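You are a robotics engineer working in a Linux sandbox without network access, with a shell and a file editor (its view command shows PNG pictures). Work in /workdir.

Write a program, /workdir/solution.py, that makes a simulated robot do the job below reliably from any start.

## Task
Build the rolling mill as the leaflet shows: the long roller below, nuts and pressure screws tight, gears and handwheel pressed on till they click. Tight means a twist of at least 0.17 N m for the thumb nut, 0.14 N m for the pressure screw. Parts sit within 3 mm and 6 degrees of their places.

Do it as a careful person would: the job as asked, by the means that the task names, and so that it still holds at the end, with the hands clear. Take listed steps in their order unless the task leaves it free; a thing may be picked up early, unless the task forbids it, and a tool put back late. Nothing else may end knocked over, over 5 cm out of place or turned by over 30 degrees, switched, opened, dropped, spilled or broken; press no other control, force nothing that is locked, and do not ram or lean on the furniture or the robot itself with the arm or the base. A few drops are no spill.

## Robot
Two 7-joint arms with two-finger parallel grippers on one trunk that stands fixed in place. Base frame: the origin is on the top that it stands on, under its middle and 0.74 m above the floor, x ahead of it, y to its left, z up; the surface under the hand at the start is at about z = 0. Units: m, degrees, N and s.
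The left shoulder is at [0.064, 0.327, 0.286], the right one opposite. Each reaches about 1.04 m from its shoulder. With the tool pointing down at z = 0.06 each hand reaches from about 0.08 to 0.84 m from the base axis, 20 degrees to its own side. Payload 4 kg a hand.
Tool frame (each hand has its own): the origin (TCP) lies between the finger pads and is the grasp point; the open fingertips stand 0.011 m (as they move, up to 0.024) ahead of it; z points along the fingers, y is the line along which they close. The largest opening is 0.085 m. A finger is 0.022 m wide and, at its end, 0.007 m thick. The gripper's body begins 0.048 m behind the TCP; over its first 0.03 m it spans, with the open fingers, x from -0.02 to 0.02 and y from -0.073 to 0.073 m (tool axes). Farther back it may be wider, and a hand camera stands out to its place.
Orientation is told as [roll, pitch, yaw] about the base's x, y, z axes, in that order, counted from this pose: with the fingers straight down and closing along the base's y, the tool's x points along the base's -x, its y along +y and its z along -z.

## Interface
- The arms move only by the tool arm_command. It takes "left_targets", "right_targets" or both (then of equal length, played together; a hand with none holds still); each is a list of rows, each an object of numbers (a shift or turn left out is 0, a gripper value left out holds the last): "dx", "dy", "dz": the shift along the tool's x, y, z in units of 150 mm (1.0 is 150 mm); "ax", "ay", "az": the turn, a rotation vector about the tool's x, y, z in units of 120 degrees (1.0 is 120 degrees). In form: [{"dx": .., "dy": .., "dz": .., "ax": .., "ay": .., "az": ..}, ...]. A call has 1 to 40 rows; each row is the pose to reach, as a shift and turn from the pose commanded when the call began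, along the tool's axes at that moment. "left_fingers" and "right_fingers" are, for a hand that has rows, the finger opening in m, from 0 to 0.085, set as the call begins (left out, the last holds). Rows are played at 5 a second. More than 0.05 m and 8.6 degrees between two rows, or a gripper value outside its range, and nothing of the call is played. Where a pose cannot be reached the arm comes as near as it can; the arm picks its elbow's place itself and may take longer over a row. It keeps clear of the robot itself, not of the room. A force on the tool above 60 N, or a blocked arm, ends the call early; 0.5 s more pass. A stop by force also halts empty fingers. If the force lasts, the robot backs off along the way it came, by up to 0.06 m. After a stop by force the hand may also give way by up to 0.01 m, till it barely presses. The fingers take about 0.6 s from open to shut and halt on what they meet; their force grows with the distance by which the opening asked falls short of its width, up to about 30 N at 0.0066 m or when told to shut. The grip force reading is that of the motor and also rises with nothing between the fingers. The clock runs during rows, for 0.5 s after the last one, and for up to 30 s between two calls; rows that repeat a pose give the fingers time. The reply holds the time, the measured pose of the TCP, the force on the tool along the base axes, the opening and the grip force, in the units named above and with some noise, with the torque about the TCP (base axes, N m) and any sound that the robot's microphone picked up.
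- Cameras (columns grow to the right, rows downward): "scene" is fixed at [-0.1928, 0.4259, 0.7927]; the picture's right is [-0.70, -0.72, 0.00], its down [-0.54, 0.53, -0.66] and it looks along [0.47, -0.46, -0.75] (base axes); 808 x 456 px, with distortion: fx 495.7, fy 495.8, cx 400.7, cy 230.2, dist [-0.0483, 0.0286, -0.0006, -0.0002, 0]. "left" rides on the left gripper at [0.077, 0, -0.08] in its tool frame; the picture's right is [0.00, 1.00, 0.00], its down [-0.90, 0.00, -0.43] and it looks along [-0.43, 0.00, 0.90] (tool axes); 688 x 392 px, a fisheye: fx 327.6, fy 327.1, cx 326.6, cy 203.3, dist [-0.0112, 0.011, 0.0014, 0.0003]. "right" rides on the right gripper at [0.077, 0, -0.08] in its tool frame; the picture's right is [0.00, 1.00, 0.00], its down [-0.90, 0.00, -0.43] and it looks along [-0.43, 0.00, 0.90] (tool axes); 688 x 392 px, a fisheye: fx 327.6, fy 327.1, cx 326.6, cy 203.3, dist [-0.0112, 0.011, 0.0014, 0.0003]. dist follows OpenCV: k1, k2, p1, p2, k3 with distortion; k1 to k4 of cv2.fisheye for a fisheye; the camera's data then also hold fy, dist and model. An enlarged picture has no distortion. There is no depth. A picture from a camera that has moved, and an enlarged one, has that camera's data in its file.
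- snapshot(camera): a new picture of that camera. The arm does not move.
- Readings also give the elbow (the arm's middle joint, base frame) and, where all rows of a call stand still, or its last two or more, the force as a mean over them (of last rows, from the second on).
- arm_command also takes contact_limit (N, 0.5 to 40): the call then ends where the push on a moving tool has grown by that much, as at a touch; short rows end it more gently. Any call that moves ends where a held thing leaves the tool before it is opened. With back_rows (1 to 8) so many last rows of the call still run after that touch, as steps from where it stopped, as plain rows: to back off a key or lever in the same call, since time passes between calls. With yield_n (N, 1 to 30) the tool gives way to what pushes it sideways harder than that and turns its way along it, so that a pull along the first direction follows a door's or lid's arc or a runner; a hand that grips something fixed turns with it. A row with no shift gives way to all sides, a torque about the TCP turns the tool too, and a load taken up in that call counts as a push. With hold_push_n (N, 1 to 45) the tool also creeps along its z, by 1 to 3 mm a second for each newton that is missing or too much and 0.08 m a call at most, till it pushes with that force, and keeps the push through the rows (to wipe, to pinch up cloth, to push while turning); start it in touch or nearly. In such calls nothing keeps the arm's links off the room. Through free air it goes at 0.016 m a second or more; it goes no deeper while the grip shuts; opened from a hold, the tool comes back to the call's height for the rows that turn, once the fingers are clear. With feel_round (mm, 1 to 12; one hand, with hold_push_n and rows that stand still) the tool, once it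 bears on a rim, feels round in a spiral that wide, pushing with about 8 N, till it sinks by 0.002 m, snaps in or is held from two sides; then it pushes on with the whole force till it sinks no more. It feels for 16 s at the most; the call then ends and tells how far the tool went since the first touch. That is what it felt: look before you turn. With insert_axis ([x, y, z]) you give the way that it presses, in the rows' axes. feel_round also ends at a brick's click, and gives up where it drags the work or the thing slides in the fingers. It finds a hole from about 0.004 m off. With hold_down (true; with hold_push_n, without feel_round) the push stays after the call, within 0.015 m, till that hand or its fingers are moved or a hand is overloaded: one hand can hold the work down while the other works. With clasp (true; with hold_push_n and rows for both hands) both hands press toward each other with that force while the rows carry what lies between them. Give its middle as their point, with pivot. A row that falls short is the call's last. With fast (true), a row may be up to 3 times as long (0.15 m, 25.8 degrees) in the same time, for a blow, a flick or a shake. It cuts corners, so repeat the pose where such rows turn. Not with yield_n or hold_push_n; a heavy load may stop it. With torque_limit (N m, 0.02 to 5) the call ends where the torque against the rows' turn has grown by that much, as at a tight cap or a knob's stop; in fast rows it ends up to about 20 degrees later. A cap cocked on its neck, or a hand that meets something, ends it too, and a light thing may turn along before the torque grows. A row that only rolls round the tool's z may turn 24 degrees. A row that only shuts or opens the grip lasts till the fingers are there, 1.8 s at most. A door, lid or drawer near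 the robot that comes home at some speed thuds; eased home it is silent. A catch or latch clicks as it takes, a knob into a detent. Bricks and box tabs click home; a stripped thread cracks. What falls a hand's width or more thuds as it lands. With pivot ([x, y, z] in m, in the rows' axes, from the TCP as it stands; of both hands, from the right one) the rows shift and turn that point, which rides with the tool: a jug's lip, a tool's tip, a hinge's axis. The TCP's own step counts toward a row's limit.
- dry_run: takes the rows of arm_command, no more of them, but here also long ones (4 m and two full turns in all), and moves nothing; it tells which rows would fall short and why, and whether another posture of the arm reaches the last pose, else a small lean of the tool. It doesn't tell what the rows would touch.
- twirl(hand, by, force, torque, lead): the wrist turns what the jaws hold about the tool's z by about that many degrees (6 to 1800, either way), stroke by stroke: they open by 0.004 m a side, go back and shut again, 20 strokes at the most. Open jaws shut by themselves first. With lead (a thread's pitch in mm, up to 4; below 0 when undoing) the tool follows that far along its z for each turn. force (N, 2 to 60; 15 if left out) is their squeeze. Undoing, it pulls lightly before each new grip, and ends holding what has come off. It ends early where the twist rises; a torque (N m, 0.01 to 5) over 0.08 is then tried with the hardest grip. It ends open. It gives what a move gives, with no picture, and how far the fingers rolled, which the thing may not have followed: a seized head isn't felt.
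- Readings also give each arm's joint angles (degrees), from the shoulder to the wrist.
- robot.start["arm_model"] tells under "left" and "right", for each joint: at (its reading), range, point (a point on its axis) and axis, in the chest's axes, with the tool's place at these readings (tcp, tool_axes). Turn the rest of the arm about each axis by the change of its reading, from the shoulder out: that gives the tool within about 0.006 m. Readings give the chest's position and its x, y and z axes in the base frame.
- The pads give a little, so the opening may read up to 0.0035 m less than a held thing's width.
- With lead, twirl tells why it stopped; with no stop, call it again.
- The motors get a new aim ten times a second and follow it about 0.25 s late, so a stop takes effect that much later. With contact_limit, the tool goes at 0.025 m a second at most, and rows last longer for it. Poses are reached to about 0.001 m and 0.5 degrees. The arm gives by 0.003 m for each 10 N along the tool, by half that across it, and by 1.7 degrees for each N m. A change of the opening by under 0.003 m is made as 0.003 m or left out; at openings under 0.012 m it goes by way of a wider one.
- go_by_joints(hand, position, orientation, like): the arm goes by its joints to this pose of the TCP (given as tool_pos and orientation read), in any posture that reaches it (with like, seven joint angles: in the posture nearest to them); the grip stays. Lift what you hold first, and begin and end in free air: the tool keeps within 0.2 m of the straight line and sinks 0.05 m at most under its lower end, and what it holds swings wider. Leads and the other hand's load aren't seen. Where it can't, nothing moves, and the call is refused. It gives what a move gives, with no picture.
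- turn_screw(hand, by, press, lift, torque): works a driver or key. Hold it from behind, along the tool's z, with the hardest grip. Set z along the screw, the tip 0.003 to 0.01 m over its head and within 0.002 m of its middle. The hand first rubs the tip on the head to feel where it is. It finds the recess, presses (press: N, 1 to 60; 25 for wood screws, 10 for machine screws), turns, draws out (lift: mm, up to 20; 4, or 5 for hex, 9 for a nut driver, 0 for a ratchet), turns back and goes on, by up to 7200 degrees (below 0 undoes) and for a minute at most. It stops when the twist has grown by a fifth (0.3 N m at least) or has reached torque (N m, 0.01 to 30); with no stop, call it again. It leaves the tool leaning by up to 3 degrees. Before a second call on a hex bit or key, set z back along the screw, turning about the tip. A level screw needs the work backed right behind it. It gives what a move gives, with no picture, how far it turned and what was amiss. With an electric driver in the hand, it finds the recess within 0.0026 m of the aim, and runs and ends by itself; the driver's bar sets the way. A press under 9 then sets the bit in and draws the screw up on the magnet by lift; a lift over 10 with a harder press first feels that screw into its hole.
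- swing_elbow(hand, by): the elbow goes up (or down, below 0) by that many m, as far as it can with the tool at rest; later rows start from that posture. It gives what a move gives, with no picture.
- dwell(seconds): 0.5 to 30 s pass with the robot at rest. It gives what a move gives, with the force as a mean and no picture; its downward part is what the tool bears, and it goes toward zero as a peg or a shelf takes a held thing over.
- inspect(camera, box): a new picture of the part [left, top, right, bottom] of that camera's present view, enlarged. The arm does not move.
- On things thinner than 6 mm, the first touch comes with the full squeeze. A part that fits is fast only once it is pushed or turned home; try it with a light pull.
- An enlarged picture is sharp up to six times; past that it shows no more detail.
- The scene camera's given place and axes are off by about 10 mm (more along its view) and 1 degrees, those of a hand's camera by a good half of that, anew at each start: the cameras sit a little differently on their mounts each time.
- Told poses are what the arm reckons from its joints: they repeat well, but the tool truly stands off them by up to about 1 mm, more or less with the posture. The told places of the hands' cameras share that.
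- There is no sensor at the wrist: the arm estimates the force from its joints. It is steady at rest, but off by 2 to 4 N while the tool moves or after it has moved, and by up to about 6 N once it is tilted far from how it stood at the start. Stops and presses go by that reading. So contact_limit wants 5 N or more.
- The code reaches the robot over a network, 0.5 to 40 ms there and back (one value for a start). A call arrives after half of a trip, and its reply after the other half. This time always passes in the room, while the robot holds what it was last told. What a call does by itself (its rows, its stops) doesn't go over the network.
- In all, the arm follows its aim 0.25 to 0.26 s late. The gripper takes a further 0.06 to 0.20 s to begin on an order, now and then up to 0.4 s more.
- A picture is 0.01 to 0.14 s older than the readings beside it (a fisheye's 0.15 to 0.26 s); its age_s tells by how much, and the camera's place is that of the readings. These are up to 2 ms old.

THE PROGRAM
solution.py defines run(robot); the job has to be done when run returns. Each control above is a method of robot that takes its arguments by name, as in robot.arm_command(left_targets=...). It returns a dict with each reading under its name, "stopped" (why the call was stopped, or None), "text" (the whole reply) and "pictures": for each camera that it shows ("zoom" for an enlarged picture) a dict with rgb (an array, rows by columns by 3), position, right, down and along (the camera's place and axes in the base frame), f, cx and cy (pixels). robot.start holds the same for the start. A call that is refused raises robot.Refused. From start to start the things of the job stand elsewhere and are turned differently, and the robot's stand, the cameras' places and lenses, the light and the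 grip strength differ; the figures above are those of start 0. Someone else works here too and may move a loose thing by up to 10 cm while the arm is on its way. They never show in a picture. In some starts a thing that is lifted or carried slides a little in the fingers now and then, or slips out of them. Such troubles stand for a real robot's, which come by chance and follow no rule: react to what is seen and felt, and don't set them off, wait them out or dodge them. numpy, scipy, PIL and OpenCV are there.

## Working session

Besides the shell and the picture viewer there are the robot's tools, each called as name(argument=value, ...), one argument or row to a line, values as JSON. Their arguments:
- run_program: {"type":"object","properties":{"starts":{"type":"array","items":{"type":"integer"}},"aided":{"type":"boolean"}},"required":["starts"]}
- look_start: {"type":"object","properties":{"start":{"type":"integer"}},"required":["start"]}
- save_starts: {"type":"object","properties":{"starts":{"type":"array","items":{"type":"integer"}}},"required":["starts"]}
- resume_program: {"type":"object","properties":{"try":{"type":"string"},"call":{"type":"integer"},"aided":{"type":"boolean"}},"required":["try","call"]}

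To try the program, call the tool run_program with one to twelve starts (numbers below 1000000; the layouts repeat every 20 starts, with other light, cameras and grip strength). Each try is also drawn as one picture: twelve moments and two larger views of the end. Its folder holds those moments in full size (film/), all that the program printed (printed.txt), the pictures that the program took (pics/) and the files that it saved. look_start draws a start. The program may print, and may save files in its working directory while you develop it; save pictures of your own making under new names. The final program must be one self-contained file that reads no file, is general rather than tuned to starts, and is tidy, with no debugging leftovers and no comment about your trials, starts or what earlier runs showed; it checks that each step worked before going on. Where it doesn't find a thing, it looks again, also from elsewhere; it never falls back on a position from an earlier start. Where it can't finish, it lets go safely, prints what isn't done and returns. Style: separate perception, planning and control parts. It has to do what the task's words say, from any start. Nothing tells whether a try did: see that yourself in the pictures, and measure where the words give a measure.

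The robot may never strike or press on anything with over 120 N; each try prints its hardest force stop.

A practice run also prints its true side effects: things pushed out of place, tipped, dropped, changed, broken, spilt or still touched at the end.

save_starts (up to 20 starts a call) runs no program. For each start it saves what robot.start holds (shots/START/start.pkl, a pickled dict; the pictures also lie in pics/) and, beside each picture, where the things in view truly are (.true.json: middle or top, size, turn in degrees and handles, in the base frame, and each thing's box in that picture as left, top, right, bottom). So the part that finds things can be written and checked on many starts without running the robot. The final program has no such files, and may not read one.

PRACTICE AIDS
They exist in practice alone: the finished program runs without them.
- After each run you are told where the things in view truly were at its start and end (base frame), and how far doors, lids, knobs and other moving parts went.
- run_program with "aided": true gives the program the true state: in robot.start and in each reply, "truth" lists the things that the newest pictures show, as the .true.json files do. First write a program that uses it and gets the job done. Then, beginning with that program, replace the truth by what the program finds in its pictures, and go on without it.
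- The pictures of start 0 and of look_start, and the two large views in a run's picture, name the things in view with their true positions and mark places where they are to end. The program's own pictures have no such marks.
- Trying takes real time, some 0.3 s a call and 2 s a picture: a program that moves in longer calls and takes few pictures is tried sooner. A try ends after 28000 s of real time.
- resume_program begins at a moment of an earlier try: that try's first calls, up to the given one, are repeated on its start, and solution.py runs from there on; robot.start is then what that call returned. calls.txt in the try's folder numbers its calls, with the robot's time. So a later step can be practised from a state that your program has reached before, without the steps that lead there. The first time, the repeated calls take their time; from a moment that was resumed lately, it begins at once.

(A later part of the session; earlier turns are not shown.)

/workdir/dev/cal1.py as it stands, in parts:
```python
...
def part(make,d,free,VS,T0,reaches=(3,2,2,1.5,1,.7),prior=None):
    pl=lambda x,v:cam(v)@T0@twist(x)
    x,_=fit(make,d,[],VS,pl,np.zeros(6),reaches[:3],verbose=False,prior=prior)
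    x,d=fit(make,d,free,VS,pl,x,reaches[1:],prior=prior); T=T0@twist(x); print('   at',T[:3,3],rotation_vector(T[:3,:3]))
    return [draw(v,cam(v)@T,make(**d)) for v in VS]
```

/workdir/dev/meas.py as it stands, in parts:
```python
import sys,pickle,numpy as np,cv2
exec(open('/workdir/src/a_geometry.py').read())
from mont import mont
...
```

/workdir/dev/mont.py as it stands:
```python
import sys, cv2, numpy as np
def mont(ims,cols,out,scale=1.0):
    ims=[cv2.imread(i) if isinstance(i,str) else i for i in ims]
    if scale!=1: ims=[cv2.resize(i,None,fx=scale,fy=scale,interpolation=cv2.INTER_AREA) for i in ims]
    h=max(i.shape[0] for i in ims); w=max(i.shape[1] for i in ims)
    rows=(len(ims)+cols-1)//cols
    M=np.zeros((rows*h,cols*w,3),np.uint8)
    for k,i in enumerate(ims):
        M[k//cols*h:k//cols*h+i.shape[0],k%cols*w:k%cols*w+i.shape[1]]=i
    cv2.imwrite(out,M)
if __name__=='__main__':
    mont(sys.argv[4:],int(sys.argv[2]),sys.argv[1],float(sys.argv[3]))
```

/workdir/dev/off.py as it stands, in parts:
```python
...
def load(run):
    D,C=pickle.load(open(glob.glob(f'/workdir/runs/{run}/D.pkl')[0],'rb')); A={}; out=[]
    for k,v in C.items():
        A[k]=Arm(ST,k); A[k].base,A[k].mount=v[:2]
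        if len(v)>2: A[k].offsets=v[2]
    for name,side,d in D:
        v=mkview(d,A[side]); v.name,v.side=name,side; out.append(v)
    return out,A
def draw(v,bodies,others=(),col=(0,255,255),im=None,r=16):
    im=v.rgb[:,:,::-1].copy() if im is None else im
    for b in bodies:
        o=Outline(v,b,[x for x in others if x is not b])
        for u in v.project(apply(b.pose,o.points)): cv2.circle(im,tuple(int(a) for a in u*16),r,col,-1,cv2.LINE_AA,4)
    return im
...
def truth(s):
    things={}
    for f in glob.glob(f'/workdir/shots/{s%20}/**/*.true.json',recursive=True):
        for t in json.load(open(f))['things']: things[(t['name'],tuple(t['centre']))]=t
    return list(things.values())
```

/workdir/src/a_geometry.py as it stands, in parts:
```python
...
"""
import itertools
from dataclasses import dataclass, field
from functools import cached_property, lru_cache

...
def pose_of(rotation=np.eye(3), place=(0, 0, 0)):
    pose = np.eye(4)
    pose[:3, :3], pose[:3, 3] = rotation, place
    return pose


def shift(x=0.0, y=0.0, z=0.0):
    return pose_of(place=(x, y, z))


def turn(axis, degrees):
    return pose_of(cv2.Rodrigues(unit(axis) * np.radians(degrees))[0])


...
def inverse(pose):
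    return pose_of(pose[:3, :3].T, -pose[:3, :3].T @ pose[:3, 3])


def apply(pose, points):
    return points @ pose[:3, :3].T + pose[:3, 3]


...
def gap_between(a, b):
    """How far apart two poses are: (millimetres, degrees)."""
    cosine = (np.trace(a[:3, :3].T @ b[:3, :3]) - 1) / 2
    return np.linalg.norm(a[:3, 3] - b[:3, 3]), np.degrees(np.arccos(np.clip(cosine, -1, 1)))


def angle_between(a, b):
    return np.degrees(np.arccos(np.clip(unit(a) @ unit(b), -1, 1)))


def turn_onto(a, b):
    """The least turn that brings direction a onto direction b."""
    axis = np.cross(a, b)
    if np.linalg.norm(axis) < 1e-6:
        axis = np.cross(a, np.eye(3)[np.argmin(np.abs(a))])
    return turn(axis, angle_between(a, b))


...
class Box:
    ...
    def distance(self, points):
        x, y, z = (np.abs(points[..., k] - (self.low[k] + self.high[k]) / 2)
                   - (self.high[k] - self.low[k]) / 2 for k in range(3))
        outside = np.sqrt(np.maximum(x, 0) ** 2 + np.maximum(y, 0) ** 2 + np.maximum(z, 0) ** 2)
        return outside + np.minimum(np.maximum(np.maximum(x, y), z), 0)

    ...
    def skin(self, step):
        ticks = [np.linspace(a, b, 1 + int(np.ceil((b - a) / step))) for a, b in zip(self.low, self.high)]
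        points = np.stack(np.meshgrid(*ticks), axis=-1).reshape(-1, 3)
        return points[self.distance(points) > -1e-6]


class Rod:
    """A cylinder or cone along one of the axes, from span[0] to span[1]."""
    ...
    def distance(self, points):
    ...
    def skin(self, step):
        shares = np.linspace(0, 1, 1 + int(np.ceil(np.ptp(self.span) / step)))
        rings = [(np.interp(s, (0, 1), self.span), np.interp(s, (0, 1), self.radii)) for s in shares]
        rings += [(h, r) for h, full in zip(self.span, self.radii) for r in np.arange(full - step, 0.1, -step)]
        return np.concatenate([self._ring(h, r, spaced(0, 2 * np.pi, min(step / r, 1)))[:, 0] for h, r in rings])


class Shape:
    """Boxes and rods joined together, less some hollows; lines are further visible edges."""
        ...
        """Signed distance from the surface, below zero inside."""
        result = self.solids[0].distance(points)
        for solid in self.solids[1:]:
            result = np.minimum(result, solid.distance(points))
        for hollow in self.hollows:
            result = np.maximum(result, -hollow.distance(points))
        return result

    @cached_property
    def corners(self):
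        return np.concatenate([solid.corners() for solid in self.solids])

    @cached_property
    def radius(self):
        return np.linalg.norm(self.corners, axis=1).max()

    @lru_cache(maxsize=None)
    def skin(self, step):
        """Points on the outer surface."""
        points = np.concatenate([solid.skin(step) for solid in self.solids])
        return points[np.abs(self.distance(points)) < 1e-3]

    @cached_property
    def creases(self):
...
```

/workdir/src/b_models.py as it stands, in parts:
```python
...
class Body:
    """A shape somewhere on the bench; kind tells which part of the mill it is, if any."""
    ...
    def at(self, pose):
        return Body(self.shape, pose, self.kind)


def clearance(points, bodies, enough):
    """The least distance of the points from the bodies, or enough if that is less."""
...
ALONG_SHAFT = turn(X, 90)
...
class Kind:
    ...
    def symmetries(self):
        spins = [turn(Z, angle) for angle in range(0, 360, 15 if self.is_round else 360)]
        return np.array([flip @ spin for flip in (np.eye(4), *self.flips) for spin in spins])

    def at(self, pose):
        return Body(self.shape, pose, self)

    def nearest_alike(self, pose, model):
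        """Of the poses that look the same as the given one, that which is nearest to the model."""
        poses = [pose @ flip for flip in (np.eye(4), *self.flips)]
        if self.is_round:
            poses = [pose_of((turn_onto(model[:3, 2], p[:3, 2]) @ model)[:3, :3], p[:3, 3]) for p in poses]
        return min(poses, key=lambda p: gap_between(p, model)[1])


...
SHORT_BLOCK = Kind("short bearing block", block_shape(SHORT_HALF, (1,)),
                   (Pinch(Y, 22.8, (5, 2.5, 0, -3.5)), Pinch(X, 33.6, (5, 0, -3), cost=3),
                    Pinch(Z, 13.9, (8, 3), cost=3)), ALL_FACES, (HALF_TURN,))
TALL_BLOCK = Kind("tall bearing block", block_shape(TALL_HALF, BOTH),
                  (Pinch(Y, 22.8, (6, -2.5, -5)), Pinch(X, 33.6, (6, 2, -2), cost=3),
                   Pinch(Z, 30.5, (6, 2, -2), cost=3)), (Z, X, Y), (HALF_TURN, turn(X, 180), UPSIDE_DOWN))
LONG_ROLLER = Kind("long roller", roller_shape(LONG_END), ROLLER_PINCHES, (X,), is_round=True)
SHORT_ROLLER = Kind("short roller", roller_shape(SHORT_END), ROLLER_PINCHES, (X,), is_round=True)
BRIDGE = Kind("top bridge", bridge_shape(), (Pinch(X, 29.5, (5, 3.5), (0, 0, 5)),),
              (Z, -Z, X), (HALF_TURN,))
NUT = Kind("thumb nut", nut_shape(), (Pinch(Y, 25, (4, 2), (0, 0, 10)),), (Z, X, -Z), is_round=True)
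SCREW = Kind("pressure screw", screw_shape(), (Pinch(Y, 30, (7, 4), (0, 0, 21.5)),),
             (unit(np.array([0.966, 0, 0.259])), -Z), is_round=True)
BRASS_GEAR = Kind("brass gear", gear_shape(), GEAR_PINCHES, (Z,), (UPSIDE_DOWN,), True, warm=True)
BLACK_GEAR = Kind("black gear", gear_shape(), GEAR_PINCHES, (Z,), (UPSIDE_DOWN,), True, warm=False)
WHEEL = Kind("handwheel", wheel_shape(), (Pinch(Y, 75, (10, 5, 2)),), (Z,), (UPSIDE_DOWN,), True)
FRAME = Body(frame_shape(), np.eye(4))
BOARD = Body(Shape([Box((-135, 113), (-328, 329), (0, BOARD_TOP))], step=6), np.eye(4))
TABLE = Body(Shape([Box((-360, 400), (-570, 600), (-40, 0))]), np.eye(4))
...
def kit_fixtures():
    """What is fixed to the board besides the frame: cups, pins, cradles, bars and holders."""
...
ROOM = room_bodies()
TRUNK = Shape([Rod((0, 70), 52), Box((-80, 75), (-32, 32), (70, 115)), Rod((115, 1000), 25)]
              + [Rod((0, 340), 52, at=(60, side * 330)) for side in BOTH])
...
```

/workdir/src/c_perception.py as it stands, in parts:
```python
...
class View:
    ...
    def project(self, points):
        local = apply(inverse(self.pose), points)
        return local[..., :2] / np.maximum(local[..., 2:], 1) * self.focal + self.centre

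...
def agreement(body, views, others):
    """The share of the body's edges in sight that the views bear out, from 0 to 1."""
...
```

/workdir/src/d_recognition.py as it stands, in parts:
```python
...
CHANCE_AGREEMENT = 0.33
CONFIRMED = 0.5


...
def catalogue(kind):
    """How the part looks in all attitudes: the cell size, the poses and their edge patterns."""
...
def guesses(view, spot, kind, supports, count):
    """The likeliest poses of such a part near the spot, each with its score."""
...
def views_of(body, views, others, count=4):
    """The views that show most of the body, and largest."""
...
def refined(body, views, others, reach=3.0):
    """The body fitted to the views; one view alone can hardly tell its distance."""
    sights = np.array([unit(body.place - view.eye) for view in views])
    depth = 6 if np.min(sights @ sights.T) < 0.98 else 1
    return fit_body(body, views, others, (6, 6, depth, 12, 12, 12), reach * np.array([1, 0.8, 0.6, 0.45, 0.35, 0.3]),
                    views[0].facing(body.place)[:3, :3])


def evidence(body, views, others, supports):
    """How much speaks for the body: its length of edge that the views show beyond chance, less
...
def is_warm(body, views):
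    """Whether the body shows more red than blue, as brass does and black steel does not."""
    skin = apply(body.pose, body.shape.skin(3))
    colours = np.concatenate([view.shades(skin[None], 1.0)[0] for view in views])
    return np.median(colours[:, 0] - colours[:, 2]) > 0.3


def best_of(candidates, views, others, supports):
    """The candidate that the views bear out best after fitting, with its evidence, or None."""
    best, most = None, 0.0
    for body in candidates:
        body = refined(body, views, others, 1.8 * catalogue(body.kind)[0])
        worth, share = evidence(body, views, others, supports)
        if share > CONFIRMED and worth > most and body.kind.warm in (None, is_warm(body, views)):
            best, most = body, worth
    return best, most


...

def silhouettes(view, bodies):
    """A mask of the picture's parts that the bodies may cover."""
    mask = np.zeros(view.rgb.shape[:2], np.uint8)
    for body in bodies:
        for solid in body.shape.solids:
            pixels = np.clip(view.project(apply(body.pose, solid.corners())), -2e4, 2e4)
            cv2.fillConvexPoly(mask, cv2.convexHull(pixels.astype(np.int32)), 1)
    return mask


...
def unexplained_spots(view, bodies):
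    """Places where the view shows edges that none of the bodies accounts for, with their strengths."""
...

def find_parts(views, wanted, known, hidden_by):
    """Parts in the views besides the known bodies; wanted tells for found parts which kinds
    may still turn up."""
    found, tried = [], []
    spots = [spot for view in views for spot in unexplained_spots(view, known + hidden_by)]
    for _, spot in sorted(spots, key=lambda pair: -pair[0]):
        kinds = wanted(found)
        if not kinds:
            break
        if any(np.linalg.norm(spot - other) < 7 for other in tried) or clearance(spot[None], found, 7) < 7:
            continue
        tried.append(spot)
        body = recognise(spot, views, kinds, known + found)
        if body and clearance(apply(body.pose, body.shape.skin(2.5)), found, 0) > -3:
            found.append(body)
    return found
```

```bash
cd /workdir; grep -h TROUBLE runs/014_*/log.txt; python - <<'EOF'
p='src/d_recognition.py'; s=open(p).read()
i=s.index('def best_of('); j=s.index('def silhouettes(')
s=s[:i]+'''def levelled(body):
    """The body set exactly into a resting attitude, if it is nearly in one."""
    pose = body.kind.spun_upright(body.pose)
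    rests = np.concatenate([body.kind.symmetries[:, :3, :3] @ rest for rest in body.kind.rests])
    up = pose[:3, :3] @ rests[np.argmax(rests @ pose[2, :3])]
    if angle_between(up, Z) < 4:
        pose = pose_of((turn_onto(up, Z) @ pose)[:3, :3], pose[:3, 3])
    return body.at(pose)


def candidates_at(spot, views, kinds, others):
    """Parts of these kinds that may lie at the spot, each with its evidence and share of edges."""
    supports = others + [TABLE]
    views = views_of(Body(Shape([Rod((0, 10), 15)]), shift(*spot)), views, others, 3)
    scored = [guess for view in views[:2] for kind in kinds for guess in guesses(view, spot, kind, supports, 4)]
    scored.sort(key=lambda guess: -guess[0])
    leaders = [body for kind in kinds for body in [body for _, body in scored if body.kind is kind][:2]]
    for body in leaders + [body for _, body in scored if body not in leaders][:8]:
        body = refined(body, views, others, 1.8 * catalogue(body.kind)[0])
        worth, share = evidence(body, views, others, supports)
        if share > RECOGNISED and worth > 0 and body.kind.warm in (None, is_warm(body, views)):
            yield worth, share, body


'''+s[j:]
i=s.index('def find_parts(')
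s=s[:i]+'''def find_parts(views, missing, known, hidden_by):
    """The parts of the missing kinds, counted, that best explain what the known bodies don't."""
    def chosen():
        parts = []
        for _, share, body in sorted(candidates, key=lambda candidate: -candidate[0]):
            others = [part for part, _ in parts]
            is_wanted = sum(part.kind is body.kind for part in others) < missing[body.kind]
            if is_wanted and clearance(apply(body.pose, body.shape.skin(2.5)), others, 0) > -2:
                parts.append((body, share))
        return parts

    candidates, tried = [], []
    spots = [spot for view in views for spot in unexplained_spots(view, known + hidden_by)]
    for _, spot in sorted(spots, key=lambda pair: -pair[0]):
        sure = [body for body, share in chosen() if share > SURE]
        kinds = list(missing - Counter(body.kind for body in sure))
        if kinds and clearance(spot[None], sure, 9) >= 9 and all(np.linalg.norm(spot - t) > 9 for t in tried):
            tried.append(spot)
            candidates += candidates_at(spot, views, kinds, known + sure)
    return [body for body, _ in chosen()]
'''
s=s.replace("CONFIRMED = 0.5\n","CONFIRMED, RECOGNISED, SURE = 0.42, 0.5, 0.66\n")
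open(p,'w').write(s)
p='src/a_geometry.py'; s=open(p).read()
s=s.replace("import itertools\n","import itertools\nfrom collections import Counter\n")
open(p,'w').write(s)
p='src/b_models.py'; s=open(p).read()
s=s.replace('''    def nearest_alike(self''','''    def spun_upright(self, pose):
        """The same pose; a round part is counted so that its x points as far up as it can."""
        return pose @ turn(Z, np.degrees(np.arctan2(pose[2, 1], pose[2, 0]))) if self.is_round else pose

    def nearest_alike(self''')
open(p,'w').write(s)
EOF
cat > dev/t3.py <<'EOF'
from off import *
HOME=[(LONG_ROLLER,shift(55,220,27)@ALONG_SHAFT),(SHORT_ROLLER,shift(75,-200.4,27)@ALONG_SHAFT),(BRIDGE,shift(-2,-200.3,20)),(BRASS_GEAR,shift(-80,-176,27)@ALONG_SHAFT),(BLACK_GEAR,shift(-80,-231,27)@ALONG_SHAFT),(WHEEL,shift(-80,-292,49.5)@ALONG_SHAFT)]
ims=[]
for s in map(int,sys.argv[2:]):
    V,A=load(f'014_start{s}'); T=[v for v in V if v.name=='tile']; t0=time.time()
    known=[FRAME,BOARD]+kit_fixtures()
    for k,p in HOME:
        b=k.at(p); vs=views_of(b,T,known)
        if not vs: print('no view',k.name); known.append(b); continue
        r=refined(b,vs,known); print(k.name[:6],len(vs),np.round(agreement(r,vs,known),2),np.round(r.place-b.place,1),end=';'); known.append(r)
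    print()
    F=find_parts(T,Counter({SHORT_BLOCK:4,TALL_BLOCK:2,NUT:2,SCREW:2}),known,[Body(TRUNK,A['left'].base)]+ROOM)
    tr=[t for t in truth(s) if t['name'].split()[-1] in('block','nut','screw')]; line=[]
    for b in F:
        vs=views_of(b,T,known); b=refined(b,vs,known,1.5)
        c=apply(inverse(A['left'].base)@b.pose,(b.shape.low+b.shape.high)/2); t=min(tr,key=lambda t:np.linalg.norm(np.array(t['centre'])*1e3-c)); e=c-np.array(t['centre'])*1e3
        tilt=angle_between(b.pose[:3,2],Z); w,sh=evidence(b,vs,known,known+[TABLE])
        de=abs(tilt-t['tilt']); de=min(de,abs(180-tilt-t['tilt'])) if b.kind is TALL_BLOCK else de
        ok=t['name']==b.kind.name and np.linalg.norm(e)<4 and de<12; t['ok']=t.get('ok') or ok
        line.append('%s%s n%d %.2f e%.1f a%d'%('' if ok else 'BAD ',b.kind.name[:2],len(vs),sh,np.linalg.norm(e),de))
        if not ok:
            for v in vs[:2]:
                u=np.clip(v.project(b.place).astype(int),80,608); ims.append(cv2.resize(draw(v,[b],known,r=9)[u[1]-80:u[1]+80,u[0]-80:u[0]+80],None,fx=2,fy=2))
    print(s,' | '.join(line)); print(s,'missed',[(t['name'],t['centre'],t['tilt']) for t in tr if not t.get('ok')],round(time.time()-t0),'s',flush=True)
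if ims: mont(ims[:30],6,sys.argv[1],.8)
EOF
cd dev; export OMP_NUM_THREADS=1; (python t3.py /tmp/a.png 0 1 2 4 5 > /tmp/o1 2>&1 & python t3.py /tmp/b.png 7 9 12 14 17 > /tmp/o2 2>&1; wait); cat /tmp/o1 /tmp/o2
```

```text
TROUBLE the left arm has no free way [-193.4    63.08  250.04]
long r 4 0.6 [ 0.3  0.1 -0.5];short  4 0.61 [-0.5  0.2 -0.4];top br 4 0.77 [-0.8  0.2 -0.4];brass  4 0.68 [-0.5  1.1 -0.7];black  4 0.69 [-1.7  0.7 -1.1];handwh 4 0.59 [-1.2  0.   0.9];
0 ta n4 0.86 e0.6 a0 | sh n4 0.86 e0.9 a0 | sh n4 0.86 e0.9 a0 | pr n4 0.75 e1.5 a0 | sh n4 0.59 e3.5 a11 | th n4 0.69 e1.0 a0 | th n4 0.67 e1.3 a3 | BAD sh n3 0.59 e8.8 a40
0 missed [('short bearing block', [0.128, 0.174, 0.007], 0), ('short bearing block', [0.312, 0.274, 0.019], 0), ('tall bearing block', [0.353, 0.054, 0.027], 0), ('thumb nut', [0.242, 0.147, 0.02], 0), ('pressure screw', [0.198, 0.021, 0.021], 104)] 45 s
long r 4 0.6 [ 0.2  0.1 -0.6];short  4 0.61 [ 0.3  0.5 -0.8];top br 4 0.79 [-0.1  0.5 -0.8];brass  4 0.7 [-0.9  0.6 -1.1];black  4 0.61 [-0.8  0.3 -0.8];handwh 4 0.6 [-0.2 -0.4  0.9];
1 ta n4 0.78 e1.2 a0 | sh n4 0.86 e1.1 a0 | sh n4 0.85 e1.0 a0 | sh n4 0.76 e1.5 a0 | ta n4 0.83 e1.3 a0 | sh n4 0.86 e1.1 a0 | pr n4 0.70 e1.0 a1 | pr n4 0.64 e0.6 a0 | th n4 0.73 e1.3 a0 | th n4 0.67 e0.9 a7
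1 missed [('short bearing block', [0.306, 0.246, 0.013], 43), ('thumb nut', [0.232, -0.177, 0.02], 0)] 18 s
long r 4 0.59 [ 0.2 -0.4 -0.1];short  4 0.59 [-0.1 -0.3 -0.8];top br 4 0.75 [-0.7 -0.3 -1. ];brass  4 0.68 [-0.5  0.2 -1.5];black  4 0.68 [-1.4  0.1 -1.5];handwh 4 0.56 [-0.9 -0.8  0.2];
2 ta n4 0.82 e1.2 a0 | sh n4 0.82 e1.1 a0 | sh n4 0.82 e1.1 a0 | sh n4 0.80 e1.4 a0 | pr n4 0.66 e0.8 a1 | pr n4 0.66 e0.8 a1 | th n4 0.72 e0.7 a1 | th n4 0.72 e0.7 a1 | BAD sh n4 0.74 e8.1 a0
2 missed [('short bearing block', [0.191, 0.089, 0.019], 0), ('tall bearing block', [0.217, -0.047, 0.027], 0), ('short bearing block', [0.23, 0.222, 0.019], 180), ('thumb nut', [0.182, 0.0, 0.012], 70), ('pressure screw', [0.115, -0.196, 0.011], 75)] 32 s
long r 4 0.58 [ 0.7  0.6 -0.8];short  4 0.65 [-0.   0.4 -0. ];top br 4 0.86 [-0.3  0.6 -0. ];brass  4 0.72 [ 0.   0.9 -0.2];black  4 0.67 [-1.   1.  -0.9];handwh 4 0.6 [-0.3  0.   1.1];
4 ta n2 0.85 e0.3 a0 | sh n4 0.85 e0.2 a1 | sh n4 0.84 e0.6 a0 | sh n4 0.79 e0.3 a2 | sh n4 0.80 e0.4 a1 | pr n4 0.72 e0.7 a1 | ta n4 0.72 e0.5 a0 | pr n4 0.77 e1.0 a2 | th n4 0.71 e0.8 a1 | th n4 0.71 e0.8 a1
4 missed [('thumb nut', [0.22, -0.087, 0.02], 0)] 14 s
long r 4 0.61 [-0.5 -0.2 -0.1];short  4 0.56 [ 1.8  0.5 -2. ];top br 4 0.64 [ 1.8 -0.1 -1.1];brass  4 0.64 [ 0.1  0.1 -1.4];black  4 0.65 [ 0.8 -0.3 -1.9];handwh 4 0.55 [ 1.7 -0.9  0.1];
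5 ta n4 0.76 e0.6 a0 | sh n3 0.86 e0.9 a0 | ta n3 0.81 e1.1 a0 | sh n4 0.80 e0.8 a0 | sh n4 0.80 e0.8 a0 | sh n4 0.80 e0.8 a0 | pr n4 0.63 e1.7 a0 | pr n4 0.63 e1.8 a0 | th n4 0.67 e1.3 a2 | th n4 0.68 e0.4 a1
5 missed [('short bearing block', [0.117, 0.042, 0.007], 0), ('pressure screw', [0.148, -0.346, 0.011], 75)] 32 s
long r 4 0.62 [-0.  -0.4 -0. ];short  4 0.6 [-0.5  0.6  0. ];top br 4 0.8 [-0.6  0.7  0. ];brass  4 0.69 [-0.6  1.1  0.1];black  4 0.67 [-0.9  1.   0. ];handwh 4 0.59 [-0.7  0.4  1.2];
7 sh n4 0.86 e1.3 a0 | ta n4 0.79 e1.4 a0 | sh n4 0.84 e1.6 a0 | sh n4 0.84 e1.8 a0 | sh n4 0.84 e1.8 a0 | pr n4 0.67 e1.6 a2 | pr n4 0.64 e1.8 a0 | th n4 0.63 e1.6 a0 | th n4 0.65 e1.6 a0 | BAD ta n4 0.46 e4.3 a19
7 missed [('tall bearing block', [0.164, 0.239, 0.015], 0), ('short bearing block', [0.292, 0.272, 0.019], 180), ('thumb nut', [0.242, 0.027, 0.02], 0)] 43 s
long r 4 0.52 [-0.8 -0.  -0.6];short  4 0.59 [ 0.5  0.3 -0.4];top br 4 0.79 [ 0.3  0.3 -0.2];brass  4 0.65 [-0.6  0.5 -0.2];black  4 0.57 [ 0.5  0.8 -1.4];handwh 4 0.56 [0.4 0.  0.7];
9 ta n4 0.69 e0.7 a0 | sh n4 0.76 e1.2 a1 | sh n4 0.76 e0.8 a1 | sh n3 0.74 e0.3 a0 | sh n3 0.74 e0.3 a0 | pr n4 0.67 e0.2 a1 | pr n4 0.68 e1.2 a1 | th n4 0.67 e0.4 a3 | th n4 0.66 e0.3 a3
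9 missed [('short bearing block', [0.126, 0.096, 0.014], 21), ('tall bearing block', [0.234, 0.051, 0.027], 0), ('thumb nut', [0.196, -0.151, 0.02], 0)] 37 s
long r 4 0.56 [ 0.1  0.2 -0.4];short  4 0.61 [0.1 0.4 0.2];top br 4 0.78 [-0.2  0.6 -0.2];brass  4 0.67 [-1.   1.  -0.6];black  4 0.64 [-1.   0.7 -0.5];handwh 4 0.58 [-0.   0.2  0.8];
12 ta n4 0.81 e0.4 a0 | sh n4 0.83 e0.4 a0 | sh n4 0.80 e0.9 a1 | sh n4 0.79 e0.4 a1 | ta n4 0.81 e0.7 a0 | pr n4 0.62 e1.2 a1 | th n4 0.70 e1.0 a2 | th n4 0.70 e1.0 a2 | BAD sh n4 0.61 e22.0 a5 | pr n4 0.67 e0.9 a1
12 missed [('short bearing block', [0.336, 0.321, 0.019], 0), ('thumb nut', [0.174, 0.032, 0.012], 90)] 41 s
long r 4 0.62 [ 0.2  0.1 -1. ];short  4 0.56 [ 1.3  0.2 -0.9];top br 4 0.64 [ 0.7  0.4 -0.8];brass  4 0.71 [-0.   0.5 -0.3];black  4 0.66 [0.2 1.  0.3];handwh 4 0.52 [ 1.8 -0.3 -0.2];
14 ta n4 0.93 e1.2 a0 | sh n4 0.84 e0.7 a0 | sh n4 0.86 e0.8 a1 | pr n4 0.70 e1.8 a0 | pr n4 0.70 e1.8 a0 | BAD sh n3 0.67 e4.3 a16 | th n4 0.64 e1.6 a5 | th n4 0.64 e1.5 a5 | BAD sh n4 0.52 e7.1 a19
14 missed [('short bearing block', [0.1, 0.234, 0.007], 0), ('short bearing block', [0.314, 0.411, 0.019], 0), ('tall bearing block', [0.277, 0.008, 0.027], 0), ('thumb nut', [0.2, 0.01, 0.02], 0), ('pressure screw', [0.102, -0.095, 0.011], 75)] 40 s
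long r 4 0.52 [ 0.6  0.1 -0.9];short  4 0.63 [-0.4  0.2 -0.4];top br 4 0.83 [-0.7  0.3 -0.2];brass  4 0.68 [-0.1  0.7 -0.6];black  4 0.71 [-1.4  0.5 -0.6];handwh 4 0.61 [-0.7  0.2  0.7];
17 sh n4 0.81 e0.6 a1 | sh n4 0.79 e0.5 a0 | sh n4 0.82 e0.4 a1 | ta n4 0.81 e0.4 a0 | ta n4 0.77 e0.7 a1 | pr n4 0.74 e0.7 a0 | th n3 0.68 e0.8 a5 | th n3 0.68 e0.8 a5 | BAD sh n4 0.54 e232.3 a89 | BAD pr n3 0.57 e6.0 a4
17 missed [('short bearing block', [0.182, 0.034, 0.016], 30), ('thumb nut', [0.143, -0.208, 0.008], 0), ('pressure screw', [0.172, -0.03, 0.016], 91)] 34 s
```

```bash
cd /workdir; python - <<'EOF'
p='src/d_recognition.py'; s=open(p).read()
s=s.replace('''            if is_wanted and clearance(apply(body.pose, body.shape.skin(2.5)), others, 0) > -2:''','''            if is_wanted and clearance(apply(body.pose, body.shape.core), others, 0) >= 0:''')
open(p,'w').write(s)
p='src/a_geometry.py'; s=open(p).read()
s=s.replace('''    @cached_property
    def creases(self):''','''    @cached_property
    def core(self):
        """Points that lie well inside."""
        points = np.stack(np.meshgrid(*map(spaced, self.low, self.high, (2, 2, 2))), axis=-1).reshape(-1, 3)
        return points[self.distance(points) < -2]

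    @cached_property
    def creases(self):''')
open(p,'w').write(s)
EOF
sed -i 's/^        r=refined(b,vs,known); print.*$/        r=refined(b,vs,known); known.append(r)/; /^    print()$/d' dev/t3.py
cd dev; export OMP_NUM_THREADS=1; (python t3.py /tmp/a.png 0 1 2 4 5 > /tmp/o1 2>&1 & python t3.py /tmp/b.png 7 9 12 14 17 > /tmp/o2 2>&1; wait); cat /tmp/o1 /tmp/o2; python mont.py /tmp/c.png 1 1 /tmp/a.png /tmp/b.png
```

```text
0 ta n4 0.86 e0.6 a0 | sh n4 0.86 e0.9 a0 | pr n4 0.75 e1.5 a0 | sh n4 0.59 e3.5 a11 | th n4 0.69 e1.0 a0 | BAD sh n3 0.59 e8.8 a40 | th n4 0.58 e1.2 a3 | BAD sh n4 0.46 e225.4 a16
0 missed [('short bearing block', [0.128, 0.174, 0.007], 0), ('short bearing block', [0.312, 0.274, 0.019], 0), ('tall bearing block', [0.353, 0.054, 0.027], 0), ('pressure screw', [0.198, 0.021, 0.021], 104)] 47 s
1 ta n4 0.78 e1.2 a0 | sh n4 0.86 e1.1 a0 | sh n4 0.85 e1.0 a0 | sh n4 0.76 e1.5 a0 | ta n4 0.83 e1.3 a0 | pr n4 0.70 e1.0 a1 | pr n4 0.68 e1.3 a0 | th n4 0.73 e1.3 a0 | BAD sh n4 0.56 e158.9 a24 | th n4 0.63 e1.5 a1
1 missed [('short bearing block', [0.306, 0.246, 0.013], 43)] 36 s
2 ta n4 0.82 e1.2 a0 | sh n4 0.82 e1.1 a0 | sh n4 0.80 e1.4 a0 | sh n4 0.78 e1.6 a0 | pr n4 0.73 e1.7 a0 | pr n4 0.66 e0.8 a1 | th n4 0.72 e0.7 a1 | BAD sh n4 0.74 e8.1 a0 | BAD th n4 0.55 e5.3 a38
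2 missed [('short bearing block', [0.191, 0.089, 0.019], 0), ('tall bearing block', [0.217, -0.047, 0.027], 0), ('thumb nut', [0.182, 0.0, 0.012], 70)] 32 s
4 ta n2 0.85 e0.3 a0 | sh n4 0.85 e0.2 a1 | sh n4 0.84 e0.6 a0 | sh n4 0.79 e0.3 a2 | sh n4 0.80 e0.4 a1 | pr n4 0.72 e0.7 a1 | ta n4 0.72 e0.5 a0 | pr n4 0.77 e1.0 a2 | th n4 0.71 e0.8 a1 | th n4 0.63 e0.7 a0
4 missed [] 24 s
5 ta n4 0.76 e0.6 a0 | sh n3 0.86 e0.9 a0 | ta n3 0.81 e1.1 a0 | sh n4 0.80 e0.8 a0 | sh n4 0.80 e0.8 a0 | pr n4 0.63 e1.7 a0 | pr n4 0.65 e1.9 a0 | th n4 0.67 e1.3 a2 | BAD sh n4 0.52 e4.3 a14 | th n4 0.68 e0.4 a1
5 missed [('short bearing block', [0.117, 0.042, 0.007], 0)] 42 s
7 sh n4 0.86 e1.3 a0 | ta n4 0.79 e1.4 a0 | sh n4 0.84 e1.6 a0 | sh n4 0.84 e1.9 a0 | sh n4 0.84 e1.8 a0 | pr n4 0.67 e1.6 a2 | pr n4 0.64 e1.8 a0 | th n4 0.63 e1.6 a0 | th n4 0.63 e0.8 a0 | BAD ta n4 0.46 e4.3 a19
7 missed [('tall bearing block', [0.164, 0.239, 0.015], 0)] 37 s
9 ta n4 0.69 e0.7 a0 | sh n4 0.76 e1.2 a1 | sh n4 0.76 e0.8 a1 | sh n3 0.74 e0.3 a0 | pr n4 0.67 e0.2 a1 | pr n4 0.68 e1.2 a1 | BAD sh n4 0.53 e126.3 a84 | th n4 0.67 e0.4 a3 | th n4 0.61 e0.6 a0
9 missed [('short bearing block', [0.126, 0.096, 0.014], 21), ('tall bearing block', [0.234, 0.051, 0.027], 0)] 41 s
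12 ta n4 0.81 e0.4 a0 | sh n4 0.83 e0.4 a0 | sh n4 0.80 e0.9 a1 | sh n4 0.79 e0.4 a1 | ta n4 0.81 e0.7 a0 | pr n4 0.62 e1.2 a1 | th n4 0.70 e1.0 a2 | BAD sh n4 0.61 e22.0 a5 | pr n4 0.67 e0.9 a1 | th n4 0.67 e0.7 a2
12 missed [('short bearing block', [0.336, 0.321, 0.019], 0)] 46 s
14 ta n4 0.93 e1.2 a0 | sh n4 0.84 e0.7 a0 | sh n4 0.86 e0.8 a1 | pr n4 0.70 e1.8 a0 | BAD sh n3 0.67 e4.3 a16 | pr n4 0.60 e1.8 a2 | th n4 0.64 e1.6 a5 | th n4 0.57 e1.8 a7 | BAD sh n4 0.52 e7.1 a19
14 missed [('short bearing block', [0.1, 0.234, 0.007], 0), ('short bearing block', [0.314, 0.411, 0.019], 0), ('tall bearing block', [0.277, 0.008, 0.027], 0)] 42 s
17 sh n4 0.81 e0.6 a1 | sh n4 0.79 e0.5 a0 | sh n4 0.82 e0.4 a1 | ta n4 0.81 e0.4 a0 | ta n4 0.77 e0.7 a1 | pr n4 0.74 e0.7 a0 | th n3 0.68 e0.8 a5 | th n4 0.70 e0.9 a1 | BAD sh n4 0.54 e232.3 a89 | BAD pr n3 0.57 e6.0 a4
17 missed [('short bearing block', [0.182, 0.034, 0.016], 30), ('pressure screw', [0.172, -0.03, 0.016], 91)] 32 s
```

```bash
cd /workdir/dev; cat > t4.py <<'EOF'
from off import *
HOME=[(LONG_ROLLER,shift(55,220,27)@ALONG_SHAFT),(SHORT_ROLLER,shift(75,-200.4,27)@ALONG_SHAFT),(BRIDGE,shift(-2,-200.3,20)),(BRASS_GEAR,shift(-80,-176,27)@ALONG_SHAFT),(BLACK_GEAR,shift(-80,-231,27)@ALONG_SHAFT),(WHEEL,shift(-80,-292,49.5)@ALONG_SHAFT)]
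cases=[(0,SHORT_BLOCK,[128,174,7],-6),(0,SHORT_BLOCK,[312,274,19],59),(0,TALL_BLOCK,[353,54,27],-171),(2,SHORT_BLOCK,[191,89,19],38),(2,TALL_BLOCK,[217,-47,27],-83),(7,TALL_BLOCK,[164,239,15],-142),(14,SHORT_BLOCK,[100,234,7],4),(14,SHORT_BLOCK,[314,411,19],12)]
ims=[]
for s,k,c,yaw in cases:
    V,A=load(f'014_start{s}'); T=[v for v in V if v.name=='tile']
    known=[FRAME,BOARD]+kit_fixtures()+[kk.at(p) for kk,p in HOME]
    b=k.at(A['left'].base@shift(*c)@turn(Z,yaw+90)); vs=views_of(b,T,known); b=refined(b,vs,known)
    spots=[sp for v in T for sp in unexplained_spots(v,known+[Body(TRUNK,A['left'].base)]+ROOM)]
    near=sorted([(round(w,2),round(np.linalg.norm(p-b.place),1),p) for w,p in spots if np.linalg.norm(p-b.place)<30],key=lambda x:-x[0])
    print(s,k.name[:5],len(vs),np.round(evidence(b,vs,known,known+[TABLE]),2),[x[:2] for x in near][:5],len(spots))
    if near:
        sp=near[0][2]; v3=views_of(Body(Shape([Rod((0,10),15)]),shift(*sp)),T,known,3)
        for v in v3[:2]:
            print('    ',[(round(sc,2),*np.round(gap_between(k.nearest_alike(g.pose,b.pose),b.pose)).tolist()) for sc,g in guesses(v,sp,k,known+[TABLE],6)])
    for v in vs[:3]:
        u=np.clip(v.project(b.place).astype(int),70,618); ims.append(cv2.resize(draw(v,[b],known,r=5)[u[1]-70:u[1]+70,u[0]-70:u[0]+70],None,fx=2,fy=2))
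mont(ims,6,'/tmp/a.png',.9)
EOF
python t4.py | sed 's/np.float[0-9]*//g'
```

```text
0 short 3 [9.51 0.87] [((0.62), (5.0)), ((0.61), (4.8))] 74
     [((0.58), 12.0, 85.0), ((0.58), 12.0, 83.0), ((0.53), 13.0, 98.0), ((0.52), 13.0, 119.0), ((0.51), 12.0, 129.0), ((0.51), 9.0, 39.0)]
     [((0.62), 13.0, 79.0), ((0.61), 12.0, 89.0), ((0.56), 2.0, 4.0), ((0.56), 11.0, 94.0), ((0.56), 10.0, 44.0), ((0.55), 14.0, 105.0)]
0 short 4 [10.66  0.87] [((0.6), (6.6)), ((0.47), (13.6)), ((0.46), (8.0)), ((0.27), (24.8)), ((0.27), (25.9))] 74
     [((0.64), 12.0, 78.0), ((0.62), 14.0, 93.0), ((0.62), 13.0, 78.0), ((0.6), 3.0, 17.0), ((0.6), 7.0, 109.0), ((0.6), 8.0, 106.0)]
     [((0.67), 18.0, 126.0), ((0.67), 15.0, 114.0), ((0.65), 15.0, 62.0), ((0.63), 15.0, 106.0), ((0.62), 17.0, 96.0), ((0.61), 17.0, 86.0)]
0 tall  3 [10.39  0.85] [((0.73), (8.7)), ((0.64), (9.8)), ((0.59), (18.6)), ((0.31), (24.7)), ((0.26), (13.4))] 74
     [((0.6), 7.0, 37.0), ((0.59), 10.0, 77.0), ((0.56), 6.0, 8.0), ((0.55), 6.0, 20.0), ((0.54), 13.0, 109.0), ((0.54), 12.0, 58.0)]
     [((0.63), 10.0, 14.0), ((0.62), 11.0, 60.0), ((0.61), 23.0, 100.0), ((0.59), 13.0, 104.0), ((0.58), 9.0, 31.0), ((0.55), 7.0, 21.0)]
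2 short 4 [10.24  0.85] [((0.41), (12.8)), ((0.4), (11.0)), ((0.39), (14.0)), ((0.36), (15.8)), ((0.36), (17.2))] 81
     [((0.65), 12.0, 59.0), ((0.62), 12.0, 68.0), ((0.62), 12.0, 101.0), ((0.61), 7.0, 23.0), ((0.6), 5.0, 25.0), ((0.6), 17.0, 111.0)]
     [((0.61), 18.0, 71.0), ((0.61), 19.0, 106.0), ((0.6), 3.0, 10.0), ((0.59), 17.0, 97.0), ((0.59), 17.0, 83.0), ((0.58), 17.0, 122.0)]
2 tall  4 [9.69 0.83] [((0.69), (4.1)), ((0.47), (10.3)), ((0.39), (7.0)), ((0.26), (12.1)), ((0.25), (6.7))] 81
     [((0.6), 18.0, 20.0), ((0.58), 4.0, 11.0), ((0.56), 16.0, 109.0), ((0.56), 14.0, 72.0), ((0.55), 28.0, 87.0), ((0.54), 23.0, 84.0)]
     [((0.6), 18.0, 106.0), ((0.57), 19.0, 7.0), ((0.57), 21.0, 102.0), ((0.56), 13.0, 89.0), ((0.56), 15.0, 113.0), ((0.55), 14.0, 73.0)]
7 tall  4 [9.57 0.83] [((0.64), (10.2)), ((0.62), (3.9)), ((0.62), (4.3)), ((0.44), (15.3)), ((0.29), (15.2))] 80
     [((0.5), 15.0, 95.0), ((0.5), 13.0, 86.0), ((0.5), 5.0, 16.0), ((0.5), 17.0, 105.0), ((0.49), 19.0, 88.0), ((0.47), 6.0, 116.0)]
     [((0.5), 23.0, 79.0), ((0.48), 20.0, 88.0), ((0.48), 13.0, 99.0), ((0.47), 4.0, 103.0), ((0.47), 20.0, 96.0), ((0.46), 13.0, 80.0)]
14 short 4 [9.  0.8] [((0.67), (6.4)), ((0.65), (6.2)), ((0.49), (10.5)), ((0.45), (9.2)), ((0.2), (18.9))] 77
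     [((0.64), 14.0, 44.0), ((0.62), 18.0, 126.0), ((0.62), 18.0, 115.0), ((0.62), 17.0, 105.0), ((0.61), 19.0, 69.0), ((0.6), 18.0, 94.0)]
     [((0.68), 19.0, 58.0), ((0.59), 19.0, 105.0), ((0.59), 20.0, 110.0), ((0.59), 17.0, 110.0), ((0.56), 21.0, 102.0), ((0.56), 18.0, 105.0)]
14 short 3 [10.07  0.86] [((0.7), (5.8)), ((0.64), (8.0)), ((0.41), (17.9)), ((0.1), (24.6))] 77
     [((0.65), 20.0, 65.0), ((0.65), 14.0, 57.0), ((0.63), 16.0, 117.0), ((0.63), 7.0, 20.0), ((0.61), 10.0, 144.0), ((0.6), 16.0, 112.0)]
     [((0.68), 15.0, 62.0), ((0.68), 17.0, 123.0), ((0.67), 19.0, 60.0), ((0.67), 6.0, 17.0), ((0.64), 19.0, 103.0), ((0.64), 18.0, 111.0)]
```

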